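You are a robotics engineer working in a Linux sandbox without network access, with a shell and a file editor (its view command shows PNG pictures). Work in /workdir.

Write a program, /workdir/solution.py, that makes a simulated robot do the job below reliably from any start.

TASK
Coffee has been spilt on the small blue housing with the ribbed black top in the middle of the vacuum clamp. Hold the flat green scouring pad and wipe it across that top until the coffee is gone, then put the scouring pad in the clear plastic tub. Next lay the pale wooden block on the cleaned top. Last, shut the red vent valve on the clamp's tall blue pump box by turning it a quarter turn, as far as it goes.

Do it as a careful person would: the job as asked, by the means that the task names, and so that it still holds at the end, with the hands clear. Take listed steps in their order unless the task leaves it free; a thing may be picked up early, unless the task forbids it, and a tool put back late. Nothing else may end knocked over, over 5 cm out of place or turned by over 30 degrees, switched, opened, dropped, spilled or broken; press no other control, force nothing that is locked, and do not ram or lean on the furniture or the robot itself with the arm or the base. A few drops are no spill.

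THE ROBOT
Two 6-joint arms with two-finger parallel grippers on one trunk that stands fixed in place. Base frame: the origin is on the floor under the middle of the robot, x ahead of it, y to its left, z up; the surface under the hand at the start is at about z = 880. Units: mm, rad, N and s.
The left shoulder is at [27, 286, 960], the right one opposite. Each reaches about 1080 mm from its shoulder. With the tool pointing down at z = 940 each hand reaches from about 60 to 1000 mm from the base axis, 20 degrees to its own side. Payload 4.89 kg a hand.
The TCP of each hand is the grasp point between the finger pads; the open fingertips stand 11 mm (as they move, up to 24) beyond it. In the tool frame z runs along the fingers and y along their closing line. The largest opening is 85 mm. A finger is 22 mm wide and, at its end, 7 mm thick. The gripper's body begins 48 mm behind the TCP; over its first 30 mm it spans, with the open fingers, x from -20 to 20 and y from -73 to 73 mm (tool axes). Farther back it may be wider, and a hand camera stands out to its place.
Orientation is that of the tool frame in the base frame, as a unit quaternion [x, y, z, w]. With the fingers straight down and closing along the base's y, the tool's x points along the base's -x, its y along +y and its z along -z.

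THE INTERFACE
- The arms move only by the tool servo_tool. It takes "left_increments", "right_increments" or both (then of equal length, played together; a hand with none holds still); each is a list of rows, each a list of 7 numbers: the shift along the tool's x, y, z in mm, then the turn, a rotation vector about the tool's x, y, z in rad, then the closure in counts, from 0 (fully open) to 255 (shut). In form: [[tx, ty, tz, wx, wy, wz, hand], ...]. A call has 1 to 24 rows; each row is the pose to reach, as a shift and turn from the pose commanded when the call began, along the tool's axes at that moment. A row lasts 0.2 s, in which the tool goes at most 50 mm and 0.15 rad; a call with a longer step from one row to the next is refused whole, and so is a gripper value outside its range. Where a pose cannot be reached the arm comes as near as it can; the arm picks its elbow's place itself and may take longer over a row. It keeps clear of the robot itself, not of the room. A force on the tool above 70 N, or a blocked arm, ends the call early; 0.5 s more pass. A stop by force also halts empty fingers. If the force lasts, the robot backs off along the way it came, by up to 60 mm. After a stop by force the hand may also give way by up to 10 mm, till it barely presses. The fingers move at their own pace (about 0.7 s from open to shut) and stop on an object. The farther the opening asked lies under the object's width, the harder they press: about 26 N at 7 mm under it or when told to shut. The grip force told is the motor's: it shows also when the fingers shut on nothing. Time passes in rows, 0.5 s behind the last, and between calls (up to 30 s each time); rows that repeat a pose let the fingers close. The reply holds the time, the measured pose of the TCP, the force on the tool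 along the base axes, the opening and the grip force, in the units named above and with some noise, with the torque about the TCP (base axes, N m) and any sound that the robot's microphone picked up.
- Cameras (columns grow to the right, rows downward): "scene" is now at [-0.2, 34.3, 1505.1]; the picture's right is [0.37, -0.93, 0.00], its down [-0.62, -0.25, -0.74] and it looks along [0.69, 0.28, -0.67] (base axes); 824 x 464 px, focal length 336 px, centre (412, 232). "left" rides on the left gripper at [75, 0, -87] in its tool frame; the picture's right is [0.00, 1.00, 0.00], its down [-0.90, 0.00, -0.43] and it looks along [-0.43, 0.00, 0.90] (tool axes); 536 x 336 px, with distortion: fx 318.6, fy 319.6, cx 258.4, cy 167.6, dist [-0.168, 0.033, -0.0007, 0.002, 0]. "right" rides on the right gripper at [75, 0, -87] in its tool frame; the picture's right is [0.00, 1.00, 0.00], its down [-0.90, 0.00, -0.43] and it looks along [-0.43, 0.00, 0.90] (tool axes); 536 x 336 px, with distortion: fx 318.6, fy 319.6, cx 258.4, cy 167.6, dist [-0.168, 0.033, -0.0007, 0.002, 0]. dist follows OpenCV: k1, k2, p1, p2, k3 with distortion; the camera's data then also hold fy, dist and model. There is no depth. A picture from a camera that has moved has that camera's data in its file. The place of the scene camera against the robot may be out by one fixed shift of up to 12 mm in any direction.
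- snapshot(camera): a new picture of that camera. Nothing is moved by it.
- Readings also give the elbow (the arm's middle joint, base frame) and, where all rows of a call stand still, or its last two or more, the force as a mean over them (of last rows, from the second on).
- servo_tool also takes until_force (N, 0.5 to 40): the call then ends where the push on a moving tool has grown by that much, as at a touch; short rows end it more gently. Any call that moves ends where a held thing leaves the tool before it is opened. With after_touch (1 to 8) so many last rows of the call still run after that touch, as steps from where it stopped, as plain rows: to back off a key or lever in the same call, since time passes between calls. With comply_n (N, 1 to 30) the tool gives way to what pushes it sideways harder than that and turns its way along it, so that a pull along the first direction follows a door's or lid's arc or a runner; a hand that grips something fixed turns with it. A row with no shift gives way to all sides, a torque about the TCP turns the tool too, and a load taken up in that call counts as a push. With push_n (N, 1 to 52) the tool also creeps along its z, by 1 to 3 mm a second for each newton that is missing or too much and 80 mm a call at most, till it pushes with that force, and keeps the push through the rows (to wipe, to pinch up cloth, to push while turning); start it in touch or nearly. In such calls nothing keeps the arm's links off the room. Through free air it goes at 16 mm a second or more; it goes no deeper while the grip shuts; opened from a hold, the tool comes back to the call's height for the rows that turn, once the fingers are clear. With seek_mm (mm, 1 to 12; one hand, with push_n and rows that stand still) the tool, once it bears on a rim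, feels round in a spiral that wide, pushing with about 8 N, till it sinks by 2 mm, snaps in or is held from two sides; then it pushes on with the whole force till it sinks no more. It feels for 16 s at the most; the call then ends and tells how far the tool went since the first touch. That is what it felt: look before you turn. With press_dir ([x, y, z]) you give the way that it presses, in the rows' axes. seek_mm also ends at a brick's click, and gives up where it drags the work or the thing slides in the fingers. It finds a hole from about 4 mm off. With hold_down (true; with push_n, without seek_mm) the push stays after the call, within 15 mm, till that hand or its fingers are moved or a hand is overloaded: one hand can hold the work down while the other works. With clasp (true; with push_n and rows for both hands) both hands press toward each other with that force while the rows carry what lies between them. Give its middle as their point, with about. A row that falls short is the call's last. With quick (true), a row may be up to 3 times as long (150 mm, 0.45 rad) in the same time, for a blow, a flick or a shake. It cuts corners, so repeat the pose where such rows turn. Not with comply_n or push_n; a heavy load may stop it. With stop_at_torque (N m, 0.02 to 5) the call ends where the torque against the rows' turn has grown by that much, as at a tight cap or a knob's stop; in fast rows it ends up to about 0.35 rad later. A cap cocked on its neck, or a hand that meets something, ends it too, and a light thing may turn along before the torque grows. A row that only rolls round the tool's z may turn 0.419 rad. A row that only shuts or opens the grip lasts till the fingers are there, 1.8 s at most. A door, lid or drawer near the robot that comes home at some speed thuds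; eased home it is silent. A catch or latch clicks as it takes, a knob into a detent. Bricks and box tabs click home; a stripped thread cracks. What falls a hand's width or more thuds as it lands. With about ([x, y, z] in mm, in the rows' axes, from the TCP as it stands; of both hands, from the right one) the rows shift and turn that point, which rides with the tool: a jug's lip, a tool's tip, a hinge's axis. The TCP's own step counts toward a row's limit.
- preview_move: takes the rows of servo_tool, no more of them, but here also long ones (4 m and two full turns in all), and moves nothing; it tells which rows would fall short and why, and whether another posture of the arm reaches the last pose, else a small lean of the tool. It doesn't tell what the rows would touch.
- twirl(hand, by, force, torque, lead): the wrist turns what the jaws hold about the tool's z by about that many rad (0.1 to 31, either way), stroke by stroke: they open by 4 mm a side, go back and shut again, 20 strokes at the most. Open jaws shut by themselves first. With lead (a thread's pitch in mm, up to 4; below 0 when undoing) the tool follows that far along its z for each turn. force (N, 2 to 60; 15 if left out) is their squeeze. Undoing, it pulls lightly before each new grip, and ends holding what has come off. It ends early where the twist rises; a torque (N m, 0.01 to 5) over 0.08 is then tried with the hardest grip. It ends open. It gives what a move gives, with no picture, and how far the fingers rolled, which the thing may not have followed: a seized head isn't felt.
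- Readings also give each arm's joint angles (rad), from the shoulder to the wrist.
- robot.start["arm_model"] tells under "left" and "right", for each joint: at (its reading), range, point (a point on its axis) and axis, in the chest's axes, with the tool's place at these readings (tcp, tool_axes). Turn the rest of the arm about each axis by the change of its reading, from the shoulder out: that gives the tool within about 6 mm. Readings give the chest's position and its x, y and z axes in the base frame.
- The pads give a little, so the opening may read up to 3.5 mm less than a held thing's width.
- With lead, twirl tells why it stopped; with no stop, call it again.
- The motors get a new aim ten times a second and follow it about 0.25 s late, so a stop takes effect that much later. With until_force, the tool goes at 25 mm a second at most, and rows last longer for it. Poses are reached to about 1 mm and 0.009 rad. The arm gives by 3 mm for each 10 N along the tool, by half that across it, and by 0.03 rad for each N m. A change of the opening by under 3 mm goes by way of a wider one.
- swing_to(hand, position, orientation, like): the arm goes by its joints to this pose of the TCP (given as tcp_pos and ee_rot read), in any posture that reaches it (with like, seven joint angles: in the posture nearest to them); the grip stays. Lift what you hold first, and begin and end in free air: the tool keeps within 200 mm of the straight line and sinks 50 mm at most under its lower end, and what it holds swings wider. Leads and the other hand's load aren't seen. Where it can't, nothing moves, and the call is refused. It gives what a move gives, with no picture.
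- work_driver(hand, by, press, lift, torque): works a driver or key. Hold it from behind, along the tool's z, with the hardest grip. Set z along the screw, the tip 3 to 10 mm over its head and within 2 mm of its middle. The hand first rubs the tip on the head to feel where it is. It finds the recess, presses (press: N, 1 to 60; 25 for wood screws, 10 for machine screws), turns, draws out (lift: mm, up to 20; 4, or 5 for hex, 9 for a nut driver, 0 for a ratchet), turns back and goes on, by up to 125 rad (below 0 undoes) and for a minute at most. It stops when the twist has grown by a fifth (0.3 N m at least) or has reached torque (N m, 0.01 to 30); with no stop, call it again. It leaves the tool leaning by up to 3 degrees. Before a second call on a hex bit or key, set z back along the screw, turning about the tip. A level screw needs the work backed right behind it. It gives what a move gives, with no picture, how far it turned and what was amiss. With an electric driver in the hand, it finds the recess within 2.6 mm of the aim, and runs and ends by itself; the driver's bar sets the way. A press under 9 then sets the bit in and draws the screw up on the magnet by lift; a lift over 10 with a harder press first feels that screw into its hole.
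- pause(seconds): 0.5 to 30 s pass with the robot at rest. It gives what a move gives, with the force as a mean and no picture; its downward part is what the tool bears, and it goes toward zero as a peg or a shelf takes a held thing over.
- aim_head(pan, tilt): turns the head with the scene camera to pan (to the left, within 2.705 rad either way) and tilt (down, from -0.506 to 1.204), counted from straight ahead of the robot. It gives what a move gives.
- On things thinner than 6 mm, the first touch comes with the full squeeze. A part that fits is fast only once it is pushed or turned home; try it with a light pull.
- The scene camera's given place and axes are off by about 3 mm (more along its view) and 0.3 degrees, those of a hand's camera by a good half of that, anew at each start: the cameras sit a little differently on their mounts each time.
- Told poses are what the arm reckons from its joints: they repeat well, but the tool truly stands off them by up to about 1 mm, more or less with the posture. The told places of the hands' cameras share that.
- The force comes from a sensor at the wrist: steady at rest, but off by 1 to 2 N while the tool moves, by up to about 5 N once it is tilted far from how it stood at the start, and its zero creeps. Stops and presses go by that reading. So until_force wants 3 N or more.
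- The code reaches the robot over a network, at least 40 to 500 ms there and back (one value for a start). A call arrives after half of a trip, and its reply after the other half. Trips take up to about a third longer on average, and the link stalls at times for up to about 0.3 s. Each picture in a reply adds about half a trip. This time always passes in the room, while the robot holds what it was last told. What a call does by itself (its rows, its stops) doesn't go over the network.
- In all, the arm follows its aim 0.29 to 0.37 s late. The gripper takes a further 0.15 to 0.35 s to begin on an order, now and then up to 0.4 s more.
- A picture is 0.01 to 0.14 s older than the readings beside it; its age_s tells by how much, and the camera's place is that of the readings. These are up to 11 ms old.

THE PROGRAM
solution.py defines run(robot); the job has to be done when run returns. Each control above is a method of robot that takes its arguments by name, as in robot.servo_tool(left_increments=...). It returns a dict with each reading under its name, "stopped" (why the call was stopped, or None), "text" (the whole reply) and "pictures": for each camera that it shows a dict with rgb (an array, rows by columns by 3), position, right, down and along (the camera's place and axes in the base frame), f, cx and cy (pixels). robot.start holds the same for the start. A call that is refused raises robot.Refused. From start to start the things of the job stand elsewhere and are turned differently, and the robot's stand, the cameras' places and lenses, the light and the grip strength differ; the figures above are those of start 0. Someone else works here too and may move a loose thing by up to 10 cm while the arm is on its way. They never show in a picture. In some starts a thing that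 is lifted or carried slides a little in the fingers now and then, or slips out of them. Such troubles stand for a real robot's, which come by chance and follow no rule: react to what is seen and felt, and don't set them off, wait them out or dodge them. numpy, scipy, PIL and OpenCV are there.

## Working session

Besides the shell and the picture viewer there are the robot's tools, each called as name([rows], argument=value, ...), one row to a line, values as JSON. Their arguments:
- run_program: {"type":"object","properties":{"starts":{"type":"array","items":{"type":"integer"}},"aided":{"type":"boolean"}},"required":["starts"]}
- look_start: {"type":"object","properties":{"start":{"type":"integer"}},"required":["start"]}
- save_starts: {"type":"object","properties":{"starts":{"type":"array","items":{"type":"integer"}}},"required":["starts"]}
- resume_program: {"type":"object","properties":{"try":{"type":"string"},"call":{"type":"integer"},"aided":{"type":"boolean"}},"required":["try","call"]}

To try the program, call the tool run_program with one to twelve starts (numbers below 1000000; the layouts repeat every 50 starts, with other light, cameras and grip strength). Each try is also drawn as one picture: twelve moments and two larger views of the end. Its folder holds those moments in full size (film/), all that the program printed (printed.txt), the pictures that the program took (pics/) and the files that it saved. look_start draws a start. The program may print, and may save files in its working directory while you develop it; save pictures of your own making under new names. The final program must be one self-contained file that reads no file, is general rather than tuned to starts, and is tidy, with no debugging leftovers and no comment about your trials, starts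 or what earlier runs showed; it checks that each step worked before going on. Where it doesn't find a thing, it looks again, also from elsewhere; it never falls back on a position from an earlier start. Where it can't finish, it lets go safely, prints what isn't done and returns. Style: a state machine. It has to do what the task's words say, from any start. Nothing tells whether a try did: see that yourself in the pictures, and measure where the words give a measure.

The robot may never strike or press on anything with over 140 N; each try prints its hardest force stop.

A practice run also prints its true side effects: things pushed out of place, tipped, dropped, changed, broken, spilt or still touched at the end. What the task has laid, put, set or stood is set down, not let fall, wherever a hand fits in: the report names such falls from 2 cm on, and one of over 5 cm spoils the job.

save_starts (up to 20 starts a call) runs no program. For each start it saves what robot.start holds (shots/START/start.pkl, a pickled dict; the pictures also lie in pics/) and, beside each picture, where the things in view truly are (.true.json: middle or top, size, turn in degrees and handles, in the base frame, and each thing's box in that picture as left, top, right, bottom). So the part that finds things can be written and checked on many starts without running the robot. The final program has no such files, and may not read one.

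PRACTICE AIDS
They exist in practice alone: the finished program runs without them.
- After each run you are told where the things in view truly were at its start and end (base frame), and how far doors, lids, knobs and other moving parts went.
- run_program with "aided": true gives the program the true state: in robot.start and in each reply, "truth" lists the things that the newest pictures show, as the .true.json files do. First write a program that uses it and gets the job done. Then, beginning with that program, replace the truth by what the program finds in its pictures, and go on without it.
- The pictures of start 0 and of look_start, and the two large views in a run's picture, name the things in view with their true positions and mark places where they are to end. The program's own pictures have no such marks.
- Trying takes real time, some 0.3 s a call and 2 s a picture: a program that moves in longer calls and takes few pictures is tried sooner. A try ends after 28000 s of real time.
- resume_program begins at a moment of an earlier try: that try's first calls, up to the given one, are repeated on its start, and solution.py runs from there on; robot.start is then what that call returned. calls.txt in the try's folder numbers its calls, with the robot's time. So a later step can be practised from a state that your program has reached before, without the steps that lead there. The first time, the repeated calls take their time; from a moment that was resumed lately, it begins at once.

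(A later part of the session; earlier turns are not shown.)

```bash
cd /workdir && cat src/a_head.py src/b_vision.py
```

```text
"""Wipe the vacuum clamp's top, put the pad in the tub, lay the block on the top, shut the vent valve.

The pad is too wide and too flat to be taken from above, so the left hand slides it until it
overhangs the bench's front edge and takes it there. Lengths are in mm, in the base frame.
"""
from collections import Counter
from contextlib import suppress
from dataclasses import dataclass, replace
from itertools import product
from typing import Callable

import cv2
import numpy as np
from scipy import ndimage, optimize
from scipy.spatial.transform import Rotation

BENCH_Z = 880.0
PLATE_Z = BENCH_Z + 10      # the top of the clamp's base plate
UP = np.array([0.0, 0.0, 1.0])


# ---------------------------------------------------------------- geometry

def unit(v):
    return v / np.linalg.norm(v)


def level(azimuth):
    return np.array([np.cos(azimuth), np.sin(azimuth), 0.0])


def azimuth_of(v):
    return float(np.arctan2(v[1], v[0]))


def wrap(angle, period=2 * np.pi):
    return (angle + period / 2) % period - period / 2


def turn(axis, angle):
    return Rotation.from_rotvec(axis * angle).as_matrix()


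def at_height(point, z):
    return np.array([point[0], point[1], z], float)


def is_among(point, places, within):
    return any(np.linalg.norm(point - place) < within for place in places)


@dataclass
class Pose:
    """A frame: its origin, and its axes as columns."""
    p: np.ndarray
    R: np.ndarray

    def __matmul__(self, other):
        return Pose(self.at(other.p), self.R @ other.R)

    def at(self, local):
        return np.asarray(local, float) @ self.R.T + self.p

    def local(self, points):
        return (np.asarray(points, float) - self.p) @ self.R

    def inverse(self):
        return Pose(-self.p @ self.R, self.R.T)

    def shifted(self, by):
        return Pose(self.p + by, self.R)

    def spun(self, angle):
        return Pose(self.p, self.R @ turn(UP, angle))

    @property
    def yaw(self):
        return azimuth_of(self.R[:, 0])


def flat(point, yaw=0.0):
    return Pose(np.asarray(point, float), turn(UP, yaw))


def lattice(xs, ys):
    """Points of the plane z = 0, indexed [x, y]."""
    x, y = np.meshgrid(xs, ys, indexing='ij')
    return np.stack([x, y, np.zeros_like(x)], -1).astype(float)


def box_corners(half, height):
    """The corners of a box, from the middle of its top."""
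    return [[sx * half[0], sy * half[1], z] for sx in (-1, 1) for sy in (-1, 1) for z in (0, -height)]


@dataclass
class Box:
    """Something that stands upright: the middle of its top, and its half sizes."""
    pose: Pose
    half: tuple

    @property
    def top(self):
        return self.pose.p[2]

    def beside(self, points):
        """How far the points are outside its outline, seen from above."""
        return (np.abs(self.pose.local(points)[..., :2]) - self.half).max(-1)

    def gap(self, centres, yaw, half):
        """Its distance from rectangles at these centres; below 0 where they overlap."""
        own, other = self.pose.R[:2, :2], turn(UP, yaw)[:2, :2]
        axes = np.hstack([own, other])
        reach = np.abs(axes.T @ own) @ self.half + np.abs(axes.T @ other) @ half
        return (np.abs((centres - self.pose.p)[..., :2] @ axes) - reach).max(-1)


def clearance(centres, yaw, half, boxes):
    return np.min([box.gap(centres, yaw, half) for box in boxes], 0)


def room(points, boxes):
    """The distance of each point from the nearest box; below 0 inside one."""
    return np.min([np.maximum(box.beside(points), points[..., 2] - box.top) for box in boxes], 0)


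def ground(points, boxes, margin=0.0):
    """The height of what stands under each point, or within the margin of it."""
    return np.max([np.where(box.beside(points) < margin, box.top, BENCH_Z) for box in boxes], 0)


# ---------------------------------------------------------------- vision

class View:
    """A picture with its camera. `opening` tells where a hand's own fingers hide it."""

    def __init__(self, picture, opening=None):
        self.rgb = np.array(picture['rgb'], np.float32)
        self.origin = np.asarray(picture['position'], float)
        self.axes = np.array([picture['right'], picture['down'], picture['along']], float)
        self.focal = np.array([picture['f'], picture.get('fy', picture['f'])], float)
        self.centre = np.array([picture['cx'], picture['cy']], float)
        self.dist = np.asarray(picture.get('dist', np.zeros(5)), float)
        if opening is not None:
            rows, cols = np.indices(self.rgb.shape[:2])
            aside, below = np.abs(cols - self.centre[0]), rows - 188 - 0.2 * opening
            fingers = (below > 0) & (aside > 1.25 * opening - 8) & (aside < 1.25 * opening + 34 + 1.3 * below)
            held_pad = (opening < PAD.height) & (aside < 16)
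            self.rgb[fingers | held_pad] = np.nan

    def colours(self, points):
        """The colour seen at each point of a 2-D array of points; NaN where it is out of sight."""
        x, y, depth = np.moveaxis((points - self.origin) @ self.axes.T, -1, 0)
        x, y = x / np.maximum(depth, 1.0), y / np.maximum(depth, 1.0)
        k1, k2, p1, p2, k3 = self.dist
        r2 = x * x + y * y
        radial = 1 + r2 * (k1 + r2 * (k2 + r2 * k3))
        u = (x * radial + 2 * p1 * x * y + p2 * (r2 + 2 * x * x)) * self.focal[0] + self.centre[0]
        v = (y * radial + 2 * p2 * x * y + p1 * (r2 + 2 * y * y)) * self.focal[1] + self.centre[1]
        height, width = self.rgb.shape[:2]
        seen = (depth > 1) & (u >= 0) & (u <= width - 1) & (v >= 0) & (v <= height - 1)
        u, v = (np.where(seen, a, 0).astype(np.float32) for a in (u, v))
        colours = cv2.remap(self.rgb, u, v, cv2.INTER_LINEAR)
        colours[~seen] = np.nan
        return colours

    def pixel_size(self, point):
        return float((point - self.origin) @ self.axes[2] / self.focal[0])


def excess(rgb, channel):
    """How far one channel stands out over both others, as a share of the brightness."""
    return (rgb[..., channel] - np.delete(rgb, channel, -1).max(-1)) / (rgb.sum(-1) + 30)


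def redness(rgb):
    return excess(rgb, 0) - np.abs(rgb[..., 1] - rgb[..., 2]) / (rgb.sum(-1) + 30)


def greenness(rgb):
    return excess(rgb, 1)


def blueness(rgb):
    return excess(rgb, 2)


def brightness(rgb):
    return np.log(rgb.mean(-1) + 20)


def warmth(rgb):
    return np.log((rgb[..., 0] + 10) / (rgb[..., 2] + 10))


def looks_green(inside, around):
    return np.mean(greenness(inside) > 0.08) > 0.75


def looks_white(inside, around):
    bare = inside[greenness(inside) < 0.03]     # the pad may lie in it
    return (len(bare) > 0.04 * len(inside)
            and np.percentile(warmth(bare), 60) < np.percentile(warmth(around), 70) - 0.12
            and np.median(blueness(bare)) < 0.05
            and np.median(brightness(bare)) > np.median(brightness(around)) - 0.15)


def looks_wooden(inside, around):
    dark, light = np.percentile(brightness(inside), [4, 96])
    return (light - dark < 0.45 and np.median(greenness(inside)) < 0.06
            and np.median(warmth(inside)) > max(0.05, np.median(warmth(around)) - 0.18))


def looks_dark(inside, around):
    return np.percentile(inside[:, 2], 25) < 0.8 * np.median(around[:, 2])


@dataclass(frozen=True)
class Shape:
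    """A box-like thing. Its pose is the middle of its top face, with x along its length."""
    name: str
    half: tuple         # half length and half width of the top
    height: float
    corner: float       # length at each corner that is no straight edge
    cue: Callable       # a measure of colour that falls by 1 or more across the outline
    plausible: Callable
    foot: tuple = None  # half sizes at the bottom, where the sides look like the top
    stands_on: float = BENCH_Z

    @property
    def top(self):
        return self.stands_on + self.height


PAD = Shape('pad', (75, 50), 9, 6, lambda c: np.clip(greenness(c), 0.02, 0.2) / 0.1, looks_green, (75, 50))
TUB = Shape('tub', (81, 60.7), 50, 22, lambda c: (brightness(c) - 2 * warmth(c)) / 0.3, looks_white, (68, 50))
BLOCK = Shape('block', (76, 30), 36, 4, lambda c: brightness(c) / 0.08, looks_wooden)
BLOCK_ON_EDGE = replace(BLOCK, half=(76, 18), height=60)
POD = Shape('ribbed top', (69, 69), 10, 6, lambda c: -np.log(c[..., 2] + 20) / 0.3, looks_dark, (69, 69), BENCH_Z + 75)

SIDES = [(0, 1), (1, 1), (0, -1), (1, -1)]      # (axis, sign) of each side's outward normal


def rough_places(view, shape, plane, span, count=10, cell=3.0):
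    """Poses in the plane, within `span` of its origin, where the cue falls across all four sides."""
    rim = int(np.hypot(*shape.half) / cell) + 2
    nx, ny = (int(s / cell) for s in span)
    grid = lattice(np.arange(-nx - rim, nx + rim + 1) * cell, np.arange(-ny - rim, ny + rim + 1) * cell)
    cue = cv2.GaussianBlur(shape.cue(view.colours(plane.at(grid))), (5, 5), 1.0)
    slope = np.nan_to_num(np.stack(np.gradient(cue), -1)) * 3
    yaws = np.radians(np.arange(0, 180, 5))
    scores = []
    for yaw in yaws:
        axes = turn(UP, yaw)[:2, :2].T.astype(np.float32)
        rise = [np.tanh(slope @ axis) for axis in axes]
        sides = []
        for axis, sign in SIDES:
            length = shape.half[1 - axis] - shape.corner
            spots = [axes[axis] * sign * shape.half[axis] + axes[1 - axis] * s for s in np.linspace(-length, length, 8)]
            cells = np.rint(np.array(spots) / cell).astype(int) + rim
            sides.append(sum(rise[axis][i:i + 2 * nx + 1, j:j + 2 * ny + 1] for i, j in cells) * (-sign / 8))
        scores.append(sum(sides) / 4 + 0.5 * np.min(sides, 0))
    best, which = np.max(scores, 0), np.argmax(scores, 0)
    places = []
    while len(places) < count and best.max() > 0.25:
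        i, j = np.unravel_index(best.argmax(), best.shape)
        places.append(plane @ flat([(i - nx) * cell, (j - ny) * cell, 0], yaws[which[i, j]]))
        best[max(i - 3, 0):i + 4, max(j - 3, 0):j + 4] = 0
    return places


def outline_offsets(view, shape, pose, width, pieces=10):
    """For pieces of the outline: their response to (dx, dy, dyaw), and the offset and strength of the edge there."""
    eye, pixel = pose.local(view.origin), view.pixel_size(pose.p)
    step = pixel / 3
    across = np.arange(-width - 2 * pixel, width + 2 * pixel, step)
    responses, offsets, strengths = [], [], []
    for axis, sign in SIDES:
        normal, tangent = np.eye(3)[axis] * sign, np.eye(3)[1 - axis]
        half, depth = shape.half, 0.0
        if shape.foot and (eye @ normal - half[axis]) * shape.height > (half[axis] - shape.foot[axis]) * eye[2]:
            half, depth = shape.foot, shape.height
        along = np.linspace(-1, 1, pieces * 6) * (half[1 - axis] - shape.corner)
        spots = normal * half[axis] + tangent * along[:, None] - UP * depth
        cue = shape.cue(view.colours(pose.at(spots[:, None] + normal * across[:, None])))
        fall = -ndimage.gaussian_filter1d(cue.reshape(pieces, 6, -1).mean(1), 2.5, order=1, mode='nearest') * 10
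        strengths.append(fall.max(1))
        offsets.append(across[np.nan_to_num(fall).argmax(1)])
        lever = np.cross(spots.reshape(pieces, 6, 3).mean(1), normal)[:, 2]
        responses.append(np.column_stack([np.tile(normal[:2], (pieces, 1)), lever]))
    return np.concatenate(responses), np.concatenate(offsets), np.concatenate(strengths)


def fit_outline(view, shape, pose):
    """Settles a rough pose onto the picture's edges. Returns it with the share of the outline that fits."""
    pixel = view.pixel_size(pose.p)
    for width in (8.0, 5.0, 3.0):
        responses, offsets, strengths = outline_offsets(view, shape, pose, width)
        trust = np.clip(np.nan_to_num(strengths), 0, 1)
        model = np.column_stack([responses, np.ones(len(offsets))])
        change = np.zeros(4)
        for spread in (4.0, 2.0, 1.0, 1.0):
            weighted = model.T * trust / (1 + ((offsets - model @ change) / (spread * max(pixel, 1))) ** 2)
            change = np.linalg.solve(weighted @ model + np.diag([0.05, 0.05, 100, 1]), weighted @ offsets)
        pose = pose @ flat([change[0], change[1], 0], change[2])
    fitting = (np.abs(offsets - model @ change) < 0.5 + 0.7 * pixel) * np.clip(2 * trust, 0, 1)
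    if abs(change[3]) > 0.045 * np.mean(shape.half) + 1.2 * pixel:
        return pose, 0.0
    return pose, fitting.sum() / max(np.isfinite(strengths).sum(), 0.8 * len(fitting))


def oversize(view, shape, pose):
    """The share by which the shape looks larger than it is."""
    offsets = outline_offsets(view, shape, pose, 6.0)[1].reshape(len(SIDES), -1)
    return float(np.median(offsets / [[shape.half[axis]] for axis, _ in SIDES]))


def right_colours(view, shape, pose):
    grid = lattice(np.arange(-shape.half[0] - 30, shape.half[0] + 31, 4), np.arange(-shape.half[1] - 30, shape.half[1] + 31, 4))
    colours = view.colours(pose.at(grid))
    beyond = (np.abs(grid[..., :2]) - shape.half).max(-1)
    seen = np.isfinite(colours[..., 0])
    inside, around = colours[seen & (beyond < -6)], colours[seen & (beyond > 10)]
    return len(inside) > 0.6 * np.sum(beyond < -6) and len(around) > 50 and shape.plausible(inside, around)


def locate(view, shape, plane, span=(130, 130), least=0.65, accept=lambda pose: True):
    """The pose of the shape whose top lies in the plane, or None."""
    fits = [fit_outline(view, shape, place) for place in rough_places(view, shape, plane, span)]
    for pose, share in sorted(fits, key=lambda fit: -fit[1]):
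        if share >= least and right_colours(view, shape, pose) and accept(pose):
            return pose
    return None


def still_at(view, shape, pose):
    """Whether the part of the outline that is in view runs where it did."""
    now, share = fit_outline(view, shape, pose)
    return share > 0.53 and np.linalg.norm(now.p - pose.p) < 9


def amid_blue_parts(view, pod):
    """Whether the blue control strip and pump box show where they belong before and behind this top."""
    tint = warmth(view.colours(pod.p + np.array([[[-165, 25, -55], [270, 35, 85]]])))
    return abs(wrap(pod.yaw, np.pi / 2)) < 0.25 and np.any(tint < -0.12) and not np.any(tint > 0)


def bench_edge(view, nearest, farthest):
    """The x between these two where the wooden top ends toward the robot, or None."""
    xs = np.arange(nearest, farthest, 0.5)
    colours = view.colours(lattice(xs, view.origin[1] + np.arange(-200, 200, 4)) + UP * BENCH_Z)
    rise = ndimage.gaussian_filter1d(np.maximum(colours[..., 0] - colours[..., 2], 0), 2.5, axis=0, order=1, mode='nearest')
    seen = np.isfinite(rise).sum(1)
    strength = np.nansum(np.clip(rise, -6, 6), 1) / np.maximum(seen, 25)
    best = int(strength.argmax())
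    return float(xs[best]) if strength[best] > 0.8 and 0 < best < len(xs) - 1 else None


def pad_lies_at(view, pad):
    """Whether the picture is green inside this outline of the pad and nowhere around it."""
    grid = lattice(np.arange(-111, 112, 3), np.arange(-87, 88, 3))
    green = greenness(view.colours(pad.at(grid)))
    beyond = (np.abs(grid[..., :2]) - PAD.half).max(-1)
    inside, around = green[beyond < -4], green[beyond > 12]
    return np.sum(inside < 0.06) + np.sum(around > 0.1) <= 0.06 * np.isfinite(inside).sum()


def green_patch(view, middle, span, step):
    """The points of the largest green patch in the level plane round `middle`; None if it is too small for the pad."""
    grid = lattice(*(np.arange(-reach, reach, step) for reach in span)) + middle
    green = greenness(view.colours(grid))
    parts, count = ndimage.label(ndimage.binary_opening(green > 0.1, np.ones((3, 3))))
    if not count:
        return None
    patch = grid[parts == 1 + np.bincount(parts.ravel())[1:].argmax()]
    return patch if len(patch) * step ** 2 > 1500 else None


def loose_pad(view, patch):
    """The pad's pose however it lies or leans, from the outline of its patch; None if that isn't all of it."""
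    ways = np.array([level(azimuth) for azimuth in np.radians(np.arange(0, 360, 5))]).T
    extent = (patch @ ways).max(0)
    corners = [corner for cut in ((0.3, 5), (5, 0.3)) for corner in box_corners(np.subtract(PAD.half, cut), PAD.height)]
    long_axis = np.linalg.eigh(np.cov(patch.T))[1][:, -1]

    def pose_of(values):
        return Pose(values[:3], turn(UP, azimuth_of(long_axis)) @ turn(values[3:], 1))

    def misfit(values):
        rays = pose_of(values).at(corners) - view.origin
        shadows = view.origin + rays * (patch[0, 2] - view.origin[2]) / rays[:, 2:]
        return (shadows @ ways).max(0) - extent

    fits = [optimize.least_squares(misfit, [*patch.mean(0), *tilt], x_scale=[50, 50, 50, 1, 1, 1], max_nfev=40)
            for tilt in product((-0.5, 0.5), (-0.5, 0.5), (0.01, 1.4))]
    best = min(fits, key=lambda fit: fit.cost)
    pose = pose_of(best.x)
    if pose.R[2, 2] < 0:
        pose = pose @ Pose(-PAD.height * UP, np.diag([1.0, -1.0, -1.0]))
    return pose if best.fun.std() < 1.2 and pose.at(corners)[:, 2].min() > BENCH_Z - 15 else None


def coffee_area(view, pod):
    """The brown area on the ribbed top, in square mm, short of the rims behind which the bench shows."""
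    grid = lattice(np.arange(-63, 64), np.arange(-69, 62))
    tint = warmth(cv2.GaussianBlur(view.colours(pod.at(grid)), (5, 5), 1.2))
    return int(ndimage.binary_opening(tint > np.nanpercentile(tint, 20) + 0.18, np.ones((3, 3))).sum())


def locate_valve(view, guess):
    """The red knob seen from above: its axis, with x along its bar. None if it isn't there."""
    steps = np.arange(-50, 50.1, 0.5)
    grid = lattice(steps, steps) + guess
    colours = np.nan_to_num(view.colours(grid))
    parts, count = ndimage.label(ndimage.binary_closing(redness(colours) > 0.11, np.ones((9, 9))))
    if not count:
        return None
    knob = ndimage.binary_fill_holes(parts == 1 + np.bincount(parts.ravel())[1:].argmax())
    depth = ndimage.distance_transform_edt(knob) * 0.5
    if not 10 < depth.max() < 20:
        return None
    centre = grid[depth > depth.max() - 1].mean(0)
    face = np.linalg.norm(grid - centre, axis=-1) < depth.max() - 3.5
    dx, dy = np.gradient(cv2.GaussianBlur(colours.mean(-1), (0, 0), 1.5))
    return flat(centre, np.angle(np.sum((dy - 1j * dx)[face] ** 2)) / 2)
```

```bash
cd /workdir && cat t14.py bds.py build.sh ed.py
```

```text
import os; os.environ['OMP_NUM_THREADS']=os.environ['OPENBLAS_NUM_THREADS']='1'
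from final import *
from kin import loadpic
from bds import items
import pickle,multiprocessing as mp
cv2.setNumThreads(1)
def one(it):
    f,op,c,yaw=it; v=View(loadpic(f),op); out=[]
    if op is None: mid,span=WORK_AREA
    else:
        if v.axes[2][2]>-0.97: return []
        mid,span=v.origin,(330,330)
    for shape in (BLOCK,BLOCK_ON_EDGE):
        z=(880 if c[2]<950 or shape is not BLOCK else 965)+shape.height
        for p in rough_places(v,shape,flat(at_height(mid,z)),span):
            pose,share=fit_outline(v,shape,p)
            if share<0.45: continue
            grid = lattice(np.arange(-shape.half[0] - 30, shape.half[0] + 31, 4), np.arange(-shape.half[1] - 30, shape.half[1] + 31, 4))
            col = v.colours(pose.at(grid)); b=(np.abs(grid[..., :2]) - shape.half).max(-1); seen=np.isfinite(col[...,0])
            ins,ar=col[seen&(b<-6)],col[seen&(b>10)]
            if len(ins)<20 or len(ar)<20: continue
            st=outline_offsets(v,shape,pose,3.0)[2]
            out.append(dict(f=f,scene=op is None,edge=shape is not BLOCK,err=np.hypot(*(pose.p-c)[:2]),share=share,ok=right_colours(v,shape,pose),
                rng=np.diff(np.percentile(brightness(ins),[4,96]))[0],warm=np.median(warmth(ins)),dwarm=np.median(warmth(ins))-np.median(warmth(ar)),
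                s50=np.nanmedian(st),s25=np.nanpercentile(st,25),off=np.hypot(*(pose.p-v.origin)[:2]),h=v.origin[2]-z))
    return out
if __name__=='__main__':
    I=items(); print(len(I))
    with mp.Pool() as P: R=sum(P.map(one,I,8),[])
    pickle.dump(R,open('blk.pkl','wb'))
"""dataset of (picture, opening, true block centre, yaw) from aided runs"""
import glob,re,os,numpy as np
def items(pats=('02[2-8]','03[0237]')):
    out=[]
    for d in sorted(sum((glob.glob(f'runs/{p}_*') for p in pats),[])):
        if not os.path.exists(d+'/log.txt'): continue
        snaps=[];w={'l':85.,'r':85.}
        for l in open(d+'/log.txt'):
            m=re.match(r'\s+#\d+ t\S+ ([lr]) n.* w ([\d.]+)',l)
            if m: w[m[1]]=float(m[2])
            m=re.search(r'snap (left|right) .*blk \[(.*?)\] y(\S+) t(\d+)',l)
            if m: snaps.append((m[1],w[m[1][0]],np.array(m[2].split(','),float),float(m[3])))
            elif re.search('snap (left|right)',l): snaps.append(None)
        fs=sorted(f for f in glob.glob(d+'/pics/*.png') if '/000_' not in f)
        if sum('scene' not in f for f in fs)!=len(snaps): continue
        k=0;ns=0
        for f in fs:
            if 'scene' in f:
                ns+=1; s=snaps[min(k,len(snaps)-1)]
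                if s and (ns==2 or '037_start162' in d and k>14): out.append((f,None,s[2],s[3]))
            else:
                if snaps[k]: out.append((f,*snaps[k][1:]))
                k+=1
    return out
#!/bin/sh
cd /workdir; cat src/a_head.py src/b_vision.py src/c_arm.py src/d_plan.py src/e_job.py > final.py
if [ "$1" = final ]; then cp final.py solution.py; else cat final.py dev.py $2 > solution.py; fi
python3 -m py_compile solution.py && wc -l final.py
def edit(name,*pairs):
    p=f'/workdir/src/{name}.py'; s=open(p).read()
    for a,b in zip(pairs[::2],pairs[1::2]):
        if isinstance(a,tuple):
            i=s.index(a[0]); j=s.index(a[1],i+1) if a[1] else len(s); s=s[:i]+b+s[j:]
        else:
            assert s.count(a)==1,(s.count(a),a); s=s.replace(a,b)
    open(p,'w').write(s)
```

```bash
cd /workdir && cat src/c_arm.py src/d_plan.py
```

```text
# ---------------------------------------------------------------- arms

WRIST_BEHIND_TCP = 242.0
WRIST_LINK = 100.0
WRIST_OFFSET = 130.0        # of the wrist from the plane of the arm
WRIST_ROOM = 78.0           # what a wrist joint's housing needs around its middle
CAMERA_ROOM = 25.0
MAX_STRETCH = 808.0         # from the shoulder to the forearm's end
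MAX_ROLL = 2.93
MAST = np.array([-78.0, 0.0, 0.0])
CAMERA = np.array([75.0, 0.0, -87.0])
CAMERA_LEAN = np.radians(18)
LOOK_HEIGHT = 240.0
# The clamp's parts, from the middle of the ribbed top: x, y, height of the top, half sizes.
CLAMP_PARTS = {'plate': (66, 0, -75, (274, 130)), 'housing': (0, 0, 0, (70, 70)), 'strip': (-165, 0, -40, (36, 112)),
               'hose': (147, 0, -50, (78, 6)), 'pump box': (262, 0, 107, (54, 92)),
               'front bolt': (-110, 119, -69, (7, 7)), 'rear bolt': (198, 119, -69, (7, 7))}
WALL_X = 475.0                                  # also from the middle of the ribbed top
SHELF_CORNER = np.array([275.0, 535.0, 355.0])  # the wall's shelves lie beyond it in x, y and z


class Setback(Exception):
    """A step didn't go as planned."""


class Dropped(Setback):
    """What the hand held has left it."""


def fingertip(opening):
    """How far the fingertips stand beyond the TCP."""
    return float(np.interp(opening, [0, 20, 40, 52, 60, 70, 80, 85], [24, 23.8, 22.5, 20.8, 19, 16.5, 13, 11]))


def finger_spread(opening, height):
    """Half the hand's width along the closing line, this far behind the fingertips."""
    return max(opening / 2 + np.interp(height, [0, 30, 45], [7, 14, 32]), np.interp(height, [10, 80], [0, 64]))


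def hand_points(opening):
    """Points on the fingers, the palm, the camera and the wrist, in the tool's axes."""
    tip = fingertip(opening)
    rings = [(0, np.interp(h, [35, 60], [11, 20]), finger_spread(opening, h), tip - h) for h in (0, 15, 30, 45, 60, 80)]
    rings += [(0, 11, opening / 2, tip), (0, 11, opening / 2, tip - 20), (0, 20, 20, -48), (80, 20, 28, -62), (0, 55, 55, -200)]
    return np.array([[middle + sx * x, sy * y, z] for middle, x, y, z in rings for sx in (-1, 0, 1) for sy in (-1, 1)])


SHUT_HAND, OPEN_HAND = hand_points(0), hand_points(85)


def fingers_down(yaw, lean=0.0):
    """The tool's axes with the camera on the side opposite to `yaw`, the fingers leaning toward the camera."""
    return turn(UP, yaw) @ np.diag([-1.0, 1.0, -1.0]) @ turn(np.eye(3)[1], lean)


def rotation_near(R, previous):
    """The rotation vector of R, carried on past half a turn where `previous` leads that way."""
    short = Rotation.from_matrix(R).as_rotvec()
    long = short * (1 - 2 * np.pi / max(np.linalg.norm(short), 1e-9))
    return min(short, long, key=lambda rotation: np.linalg.norm(rotation - previous))


def subdivide(start, poses, step, turn_step):
    rows = []
    for goal in poses:
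        rotation = Rotation.from_matrix(start.R.T @ goal.R).as_rotvec()
        count = int(max(np.linalg.norm(goal.p - start.p) / step, np.linalg.norm(rotation) / turn_step)) + 1
        rows += [Pose(start.p + (goal.p - start.p) * k / count, start.R @ turn(rotation, k / count))
                 for k in range(1, count + 1)]
        start = goal
    return rows


class Cell:
    """The link to the robot, its newest readings, and where the clamp stands."""

    def __init__(self, robot):
        self.robot = robot
        self.readings = dict(robot.start)
        self.pod = None
        self.clamp = []     # a Box for each part

    def call(self, control, **arguments):
        try:
            reply = getattr(self.robot, control)(**arguments)
        except self.robot.Refused as refusal:
            raise Setback(f'{control} was refused: {refusal}') from refusal
        self.readings.update(reply)
        return reply

    def place_clamp(self, pod):
        self.pod = pod
        self.clamp = [Box(pod @ flat([x, y, z]), half) for x, y, z, half in CLAMP_PARTS.values()]

    def lift_for_travel(self, points):
        floor = np.maximum(ground(points, self.clamp, 25), TUB.top - 15) + 45 if self.clamp else BENCH_Z + 250
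        return max((floor - points[:, 2]).max(), 0.0)


class Arm:
    def __init__(self, cell, name):
        self.cell, self.name = cell, name
        self.side = 1 if name == 'left' else -1
        self.base = np.add(cell.readings['chest position'], cell.readings['arm_model'][name]['point'][0])
        self.opening = 85.0
        self.load = None                    # corners of the held thing, in the tool's axes
        self.camera_error = np.zeros(3)     # in the tool's axes

    def reading(self, name):
        return np.asarray(self.cell.readings[f'{self.name}_{name}'], float)

    @property
    def pose(self):
        return Pose(self.reading('tcp_pos'), Rotation.from_quat(self.reading('ee_rot')).as_matrix())

    @property
    def points(self):
        return np.vstack([SHUT_HAND, OPEN_HAND] + ([] if self.load is None else [self.load]))

    def grips(self, least, most):
        return least <= self.reading('grip_width') <= most and self.reading('finger_force') > 3

    # Where the arm can go

    def posture(self, p, z):
        """For a TCP and finger direction: the wrist from the base, the arm plane's normal, the wrist link."""
        wrist = p - WRIST_BEHIND_TCP * z - self.base
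        heading = azimuth_of(wrist) + self.side * np.arcsin(min(WRIST_OFFSET / np.hypot(*wrist[:2]), 1.0))
        normal = level(heading + np.pi / 2)
        return wrist, normal, unit(np.cross(z, normal))

    def wall_slack(self, pose, under_shelves=True):
        """How much nearer to the wall and its shelves the camera, the wrist and the forearm's end may come."""
        if self.cell.pod is None:
            return np.inf
        wrist, normal, link = self.posture(pose.p, pose.R[:, 2])
        forearm = wrist - WRIST_LINK * link + self.side * WRIST_OFFSET * normal
        parts = self.cell.pod.local([pose.at(CAMERA), self.base + wrist, self.base + forearm])
        parts += [[CAMERA_ROOM], [WRIST_ROOM], [WRIST_ROOM]]
        return np.minimum(WALL_X - parts[:, 0], (SHELF_CORNER - parts)[:, :3 if under_shelves else 2].max(1)).min()

    def roll(self, pose):
        """The last joint's angle."""
        link = self.posture(pose.p, pose.R[:, 2])[2]
        return float(np.arctan2(-link @ pose.R[:, 1], -link @ pose.R[:, 0]))

    def strain(self, pose):
        """Small for a comfortable pose, infinite for one that the arm can't take."""
        wrist, normal, link = self.posture(pose.p, pose.R[:, 2])
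        stretch = np.linalg.norm(np.cross(wrist - WRIST_LINK * link, normal))
        other_shoulder = self.base * [1, -0.68, 1]
        roll = abs(self.roll(pose))
        slack = np.array([MAX_STRETCH - stretch,
                          np.hypot(*wrist[:2]) - np.interp(wrist[2], [70, 180, 300], [280, 215, 195]),
                          np.hypot(*(wrist + self.base - MAST)[:2]) - 88,
                          np.hypot(*(wrist + self.base - other_shoulder)[:2]) - 190,
                          (MAX_ROLL - roll) * 100,
                          self.wall_slack(pose)])
        if slack.min() < 0 or (self.cell.clamp and room(pose.at(SHUT_HAND), self.cell.clamp).min() < -15):
            return np.inf
        return float(np.exp(-slack / 25).sum() + 0.03 * roll ** 2 + 3 * (self.wall_slack(pose, under_shelves=False) < 0))

    def effort(self, pose):
        return self.strain(pose) + 0.15 * abs(self.roll(pose) - self.roll(self.pose))

    def route(self, goal):
        """Poses that swing the wrist round the base to above the goal, high enough over everything."""
        start = self.pose
        ends = []
        for pose in (start, goal):
            wrist = self.posture(pose.p, pose.R[:, 2])[0]
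            ends.append([azimuth_of(wrist), np.hypot(*wrist[:2]), pose.p[2], self.roll(pose), *pose.R[:, 2]])
        poses = []
        for bearing, radius, height, roll, *z in np.linspace(*ends, 60):
            z = unit(np.array(z))
            p = at_height(self.base + level(bearing) * radius + WRIST_BEHIND_TCP * z, height)
            x = -turn(-z, roll) @ self.posture(p, z)[2]
            poses.append(Pose(p, np.column_stack([x, np.cross(z, x), z])))
        heights = np.array([pose.p[2] + self.cell.lift_for_travel(pose.at(self.points)) for pose in poses])
        heights = np.minimum(np.maximum.accumulate(heights), np.maximum.accumulate(heights[::-1])[::-1])
        route = []
        for pose, height in zip(poses, heights):
            pose = Pose(at_height(pose.p, height), pose.R)
            while self.wall_slack(pose) < -3:
                pose = pose.shifted([-3, 0, 0])
            if len(route) > 1 and len(subdivide(route[-2], [pose], 34, 0.125)) == 1:
                route.pop()
            route.append(pose)
        return route

    def can_follow(self, poses):
        picks = np.unique(np.linspace(0, len(poses) - 1, 24).round().astype(int))
        rows = self.rows([poses[k] for k in picks], [self.opening] * len(picks))
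        return 'fall short' not in self.cell.call('preview_move', **rows)['text']

    def choose(self, plans, costs=None):
        """Index of the easiest plan (a pose to travel to, and poses that follow it) that the arm can carry out."""
        efforts = np.array([self.effort(plan[0]) + max(map(self.strain, plan)) for plan in plans])
        efforts += 0 if costs is None else costs
        for index in np.argsort(efforts)[:12]:
            if np.isfinite(efforts[index]) and self.can_follow(self.route(plans[index][0]) + plans[index]):
                return int(index)
        raise Setback(f'the {self.name} arm finds no way there')

    # Moving

    def rows(self, poses, openings):
        here, rows, rotation = self.pose.inverse(), [], np.zeros(3)
        for pose, opening in zip(poses, openings):
            step = here @ pose
            rotation = rotation_near(step.R, rotation)
            rows.append([*step.p, *rotation, (85 - opening) * 3])
        return {f'{self.name}_increments': np.array(rows).tolist()}

    def play(self, poses, openings, **options):
        """Runs one row a pose. Returns whether the force or torque asked for in `options` ended it."""
        for first in range(0, len(poses), 24):
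            part = slice(first, first + 24)
            stopped = self.cell.call('servo_tool', **self.rows(poses[part], openings[part]), **options)['stopped']
            self.opening = openings[part][-1]
            if self.load is not None and ('left the tool' in (stopped or '') or self.reading('grip_width') < 2):
                self.load = None
                raise Dropped(f'it slipped out of the {self.name} hand')
            if stopped and 'asked' in stopped:
                return True
            if stopped:
                raise Setback(stopped)
            if 'push_n' not in options and np.linalg.norm(self.pose.p - poses[part][-1].p) > 8:
                raise Setback(f'the {self.name} arm fell short')
        return False

    def move(self, *poses, step=34.0, turn_step=0.125, opening=None, **options):
        poses = subdivide(self.pose, poses, step, turn_step)
        return self.play(poses, [self.opening if opening is None else opening] * len(poses), **options)

    def shift(self, by, **options):
        return self.move(self.pose.shifted(by), **options)

    def travel(self, goal, opening=None):
        """Goes to the goal, or to a safe height above it."""
        self.move(*self.route(goal), opening=opening)

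    def feel_to(self, goal, force=5.0, step=5.0):
        """Moves slowly; returns whether something was touched on the way."""
        return self.move(goal, step=step, until_force=force)

    def set_jaws(self, opening):
        self.play([self.pose], [opening])

    def let_go(self):
        self.load = None
        self.set_jaws(min(float(self.reading('grip_width')) + 22, 85))

    # Looking

    def picture(self):
        picture = self.cell.call('snapshot', camera=self.name)['pictures'][self.name]
        view = View(picture, float(self.reading('grip_width')))
        view.origin = view.origin - self.pose.R @ self.camera_error
        return view

    def look_down(self, point, height=LOOK_HEIGHT, yaws=np.radians(np.arange(0, 360, 30))):
        """A picture from straight above the point or, failing that, from a little before it."""
        turns, shortfalls = [fingers_down(yaw, CAMERA_LEAN) for yaw in yaws], (0, 70)
        plans = [[Pose(point + [-short, 0, height] - R @ CAMERA, R)] for short, R in product(shortfalls, turns)]
        station = plans[self.choose(plans, np.repeat(shortfalls, len(turns)))][0]
        self.travel(station, opening=85.0 if self.load is None else None)
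        return self.picture()

    def calibrate(self, shape, first):
        """Measures what was just seen from the other side too: the difference is the error of the camera's mount."""
        before = self.pose.R
        opposite = azimuth_of(before[:, 0]) + np.radians([-50, -25, 0, 25, 50])
        view = self.look_down(first.p, yaws=opposite)
        second = locate(view, shape, first, (30, 30))
        after = self.pose.R
        if second is None or np.linalg.norm(first.p - second.p) > 16:
            raise Setback(f'two views of the {shape.name} disagree')
        across, along = np.hsplit(turn(np.eye(3)[1], -CAMERA_LEAN), [2])
        error = across @ np.linalg.lstsq((before - after) @ across, first.p - second.p, rcond=None)[0]
        self.camera_error = self.camera_error + error - along[:, 0] * oversize(view, shape, second) * (view.origin - second.p)[2]
        return second.shifted(-after @ error)


# ---------------------------------------------------------------- planning for the pad

SCOOP_BITE = 26.0               # how far the lower finger reaches under the pad to lift it
FULL_BITE = 46.0                # how far the fingers reach over the pad to work with it
SCOOP = np.radians(35)          # the fingers' slant when they take the pad
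SCOOP_OPENING = 60.0
PUSH_RADIUS = 224.0             # the least distance of a pushing hand from its arm's base
BALANCE = 14.0                  # how far the pad's middle stays behind the bench's edge
DRAG_RADIUS = 55.0              # the lever of the friction that resists the pad's turning
SKIM = 2.0                      # the height of pushing fingertips over the ground


@dataclass
class Edge:
    """The pad as seen from one of its edges: `frame` has x from that edge across the pad."""
    frame: Pose
    depth: float    # half size across
    width: float    # half size along the edge

    @property
    def is_end(self):
        return self.depth > self.width

    @property
    def lift(self):
        """How far the pad has to be hinged up here till the slanted hand lines up with it."""
        return max(SCOOP + np.arcsin(self.frame.R[2, 0]), 0.0)

    def near_edge(self, raised, offset=0.0):
        """A point of the edge's underside, with the pad hinged up about its far edge."""
        span = 2 * self.depth
        return self.frame.at([self.depth - span * np.cos(raised), offset, span * np.sin(raised) - PAD.height])

    def hinged(self, raised):
        R = self.frame.R @ turn(np.eye(3)[1], raised)
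        return Pose(self.near_edge(raised) + R @ [self.depth, 0, PAD.height], R)

    def scoop_pose(self, offset, raised, opening):
        """The slanted hand with its lower finger under the edge."""
        along, across, normal = self.hinged(self.lift).R.T
        p = self.near_edge(raised, offset) + along * (SCOOP_BITE - fingertip(opening)) + normal * opening / 2
        return Pose(p, np.column_stack([across, normal, along]))

    def scoop_entry(self, offset):
        """Poses before and under the overhanging edge."""
        under = self.scoop_pose(offset, 0.0, SCOOP_OPENING).shifted(-8 * self.frame.R[:, 2])
        return [under.shifted(-40 * self.frame.R[:, 0]), under]


def edges_of(pad):
    return [Edge(pad.spun(k * np.pi / 2), PAD.half[k % 2], PAD.half[1 - k % 2]) for k in range(4)]


def scoop_options(arm, pad, boxes, margin):
    """(cost, edge, offset along it) for each edge that has room for a finger under it."""
    options, hand = [], hand_points(SCOOP_OPENING)
    offsets = np.array(sorted(range(-30, 31, 3), key=abs), float)
    for edge in edges_of(pad):
        if edge.lift > SCOOP + 0.15 or abs(edge.frame.R[2, 1]) > 0.3:
            continue
        swept = np.vstack([pose.at(hand) for pose in edge.scoop_entry(0)])
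        free = room(swept + offsets[:, None, None] * edge.frame.R[:, 1], boxes).min(1) > margin
        if free.any():
            offset = offsets[free][0]
            options.append((max(map(arm.strain, edge.scoop_entry(offset))) + abs(offset) / 40, edge, offset))
    return sorted((option for option in options if np.isfinite(option[0])), key=lambda option: option[0])


def push_opening(edge):
    return min(2 * edge.width - 32, 78.0)


def push_poses(edge, stand_off):
    """The two ways in which both fingertips can stand beside this edge."""
    p = at_height(edge.frame.at([-edge.depth - 11 - stand_off, 0, 0]), BENCH_Z + SKIM + fingertip(push_opening(edge)))
    return [Pose(p, fingers_down(edge.frame.yaw + flip)) for flip in (0.0, np.pi)]


def finger_room(centres, edge, boxes):
    """How far the pushing fingers, which spread upward, stay from other things with the pad at these centres."""
    fingers = centres - edge.frame.R[:, 0] * (edge.depth + 12)
    return np.min([box.gap(fingers, edge.frame.yaw, (12, finger_spread(push_opening(edge), box.top - BENCH_Z - SKIM)))
                   for box in boxes], 0)


def plan_push(arm, pad, bench, boxes, barred_yaws, barred_ys, cell=5.0, reach=110, most=4):
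    """The first of a few pushes along the pad's axes that bring it to where it can be taken: (edge, length), or None.

    The cost of reaching such a place is worked backward over a grid of pad places, one push at a time.
    """
    steps = cell * np.arange(-reach, reach + 1)
    places = pad.at(lattice(steps, steps))
    inland = -bench.beside(places)

    to_go = np.full(inland.shape, np.inf)
    for index in map(tuple, np.argwhere((inland >= BALANCE) & (inland < BALANCE + 20))):
        place = places[index]
        if -100 < place[1] < arm.base[1] - 30 and all(abs(place[1] - y) > 25 for y in barred_ys):
            options = scoop_options(arm, Pose(place, pad.R), [bench] + boxes, 8.0)
            under_shoulder = max(300 - np.hypot(*(place - arm.base)[:2]), 0)
            to_go[index] = 500 * options[0][0] - 3 * inland[index] + 5 * under_shoulder if options else np.inf

    moves, doubt = [], np.full(inland.shape, 4.0)     # a later push may begin a little off its planned place
    doubt[reach, reach] = 0
    for edge in edges_of(pad):
        fingers = finger_room(places, edge, boxes)
        space = np.minimum(clearance(places, pad.yaw, PAD.half, boxes), fingers)
        radius = np.linalg.norm((places - edge.frame.R[:, 0] * (edge.depth + 12) - arm.base)[..., :2], axis=-1)
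        toll = cell * (1 + np.interp(space, [-7, -3, 3, 15], [80, 30, 4, 0], left=np.inf)
                       + np.interp(radius, [PUSH_RADIUS, PUSH_RADIUS + 20], [5, 0], left=np.inf)
                       + np.interp(inland, [BALANCE - 1, BALANCE, 40], [1000, 3, 0], left=np.inf))
        entry = np.interp(fingers - doubt, [5, 21], [700, 250], left=np.inf)
        entry[radius - doubt < PUSH_RADIUS + 5] = np.inf
        if any(abs(wrap(edge.frame.yaw - yaw)) < 0.3 for yaw in barred_yaws):
            entry[reach, reach] = np.inf
        moves.append((edge, toll, entry))

    first, least = None, np.inf
    for _, (quarters, (edge, *grids)) in product(range(most), enumerate(moves)):
        best, toll, entry = (np.rot90(grid, -quarters) for grid in (to_go, *grids))     # the push runs along axis 0
        from_here = entry[reach, reach] + np.cumsum(toll[reach + 1:, reach]) + best[reach + 1:, reach]
        if from_here.min() < least:
            first, least = (edge, cell * (1 + from_here.argmin())), from_here.min()
        onward = np.full(len(steps), np.inf)
        for i in range(len(steps) - 2, -1, -1):
            onward = toll[i + 1] + np.minimum(onward, best[i + 1])
            best[i] = np.minimum(best[i], entry[i] + onward)
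    return first


def shoved(edge, offset, steps):
    """The pad's poses as a finger pushes straight on at this place of the edge, 10 mm a step."""
    poses = [edge.frame]
    for step in range(1, steps + 1):
        pad = poses[-1]
        x, y, _ = pad.local(edge.frame.at([-edge.depth, offset, 0]) + level(edge.frame.yaw) * 10 * step)
        advance = (x + edge.depth) / (1 + (y / DRAG_RADIUS) ** 2) if abs(y) < edge.width else 0.0
        poses.append(Pose(pad.p + level(pad.yaw) * advance, turn(UP, -y * advance / DRAG_RADIUS ** 2) @ pad.R))
    return poses


def plan_nudges(pad, bench, plate, boxes, stand_off=7.0):
    """Pushes that take a pad which lies on or against something toward free bench: (cost, opening, start, shift)."""
    nudges = []
    hooked = room(pad.at(box_corners(PAD.half, PAD.height)), boxes).min() < -8      # it would drag the tub along
    for edge, (spread, share) in product(edges_of(pad), ((True, 0), (False, 0), (False, -0.6), (False, 0.6))):
        opening = push_opening(edge) if spread else 0.0
        steps = 3 if hooked else 22 if spread else 7        # fingers apart keep the pad straight
        way, offset = level(edge.frame.yaw), share * edge.width
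        shifts = np.outer(10 * np.arange(steps + 1), way)

        body = lattice(np.linspace(-1, 1, 6) * edge.depth, np.linspace(-1, 1, 6) * edge.width).reshape(-1, 3) - 5 * UP
        course = np.array([pose.at(body) for pose in shoved(edge, offset, steps)])
        jammed = (room(course, boxes) < np.minimum(room(course[0], boxes), 0) - 4).any(1)
        jammed |= bench.beside(course.mean(1)) > max(bench.beside(pad.p), -60) + 1
        burden = (np.maximum(plate.half[1] + 60 - plate.pose.local(course)[..., 1], 0) + 0.05 * course[..., 0]
                  + 2 * sum(np.maximum(45 - box.beside(course), 0) for box in boxes if box.top > PLATE_Z + 10)).mean(1)

        rim = edge.frame.at([[-edge.depth, offset, z] for z in (0, -PAD.height)])
        behind = min(rim, key=lambda point: point @ way) - way * (11 + stand_off)
        for quarters in range(0, 4, 2 if spread else 1):
            hand = Pose(at_height(behind, fingertip(opening)), fingers_down(edge.frame.yaw + quarters * np.pi / 2))
            swept = hand.at(hand_points(opening)) + shifts[:, None]
            swept[1:] += way * stand_off
            tips = np.maximum.accumulate((ground(swept, boxes, 3) - swept[..., 2]).max(1)) + SKIM
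            tips = np.maximum(tips, rim[:, 2].max() - 18)
            overlap = rim[:, 2].max() - tips
            cost = burden + 0.15 * np.arange(steps + 1) + 3 * np.maximum(5 - overlap, 0) + 2 * (not spread)
            cost[np.logical_or.accumulate(jammed | (overlap < 0))] = np.inf
            best = 3 + int(cost[3:].argmin())
            if np.isfinite(cost[best]):
                nudges.append((cost[best], opening, hand.shifted(tips[best] * UP), shifts[best] + way * stand_off))
    return nudges


def leaning_in(tub):
    """The pad is longer than the tub's floor: it lies with one end on the floor and the other on the rim."""
    R = tub.R @ turn(np.eye(3)[1], np.radians(21))
    foot = tub.at([52, 0, 4 - TUB.height])
    return Pose(foot + R @ [-PAD.half[0], 0, PAD.height], R)


def ways_into(tub, held):
    """(cost, the held edge at rest, the slant over that, the hand's poses) for each way of putting the pad in.

    The pad goes in along its own plane, so it doesn't matter how far it stands out of the fingers.
    """
    slants, short = ((24, 36, 48), 0) if held.is_end else ((50, 62, 74), 5)
    ways = []
    for end, (rank, slant) in product((0, np.pi), enumerate(np.radians(slants))):
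        for edge in edges_of(leaning_in(tub.spun(end))):
            if edge.is_end == held.is_end and edge.frame.R[2, 0] < 0.1:     # not by the end that goes to the floor
                rest = replace(edge, frame=edge.frame @ flat([-short, 0, 0]))
                goal = rest.hinged(slant) @ held.frame.inverse()
                before = goal.shifted(-50 * goal.R[:, 2])
                ways.append((1.5 * rank - goal.p[2] / 60, rest, slant, [before.shifted(65 * UP), before, goal]))
    return ways


def lies_in(pad, tub):
    x, y, z = tub.local(pad.at(-PAD.height / 2 * UP))
    return abs(x) < 45 and abs(y) < 30 and -38 < z < -4
```

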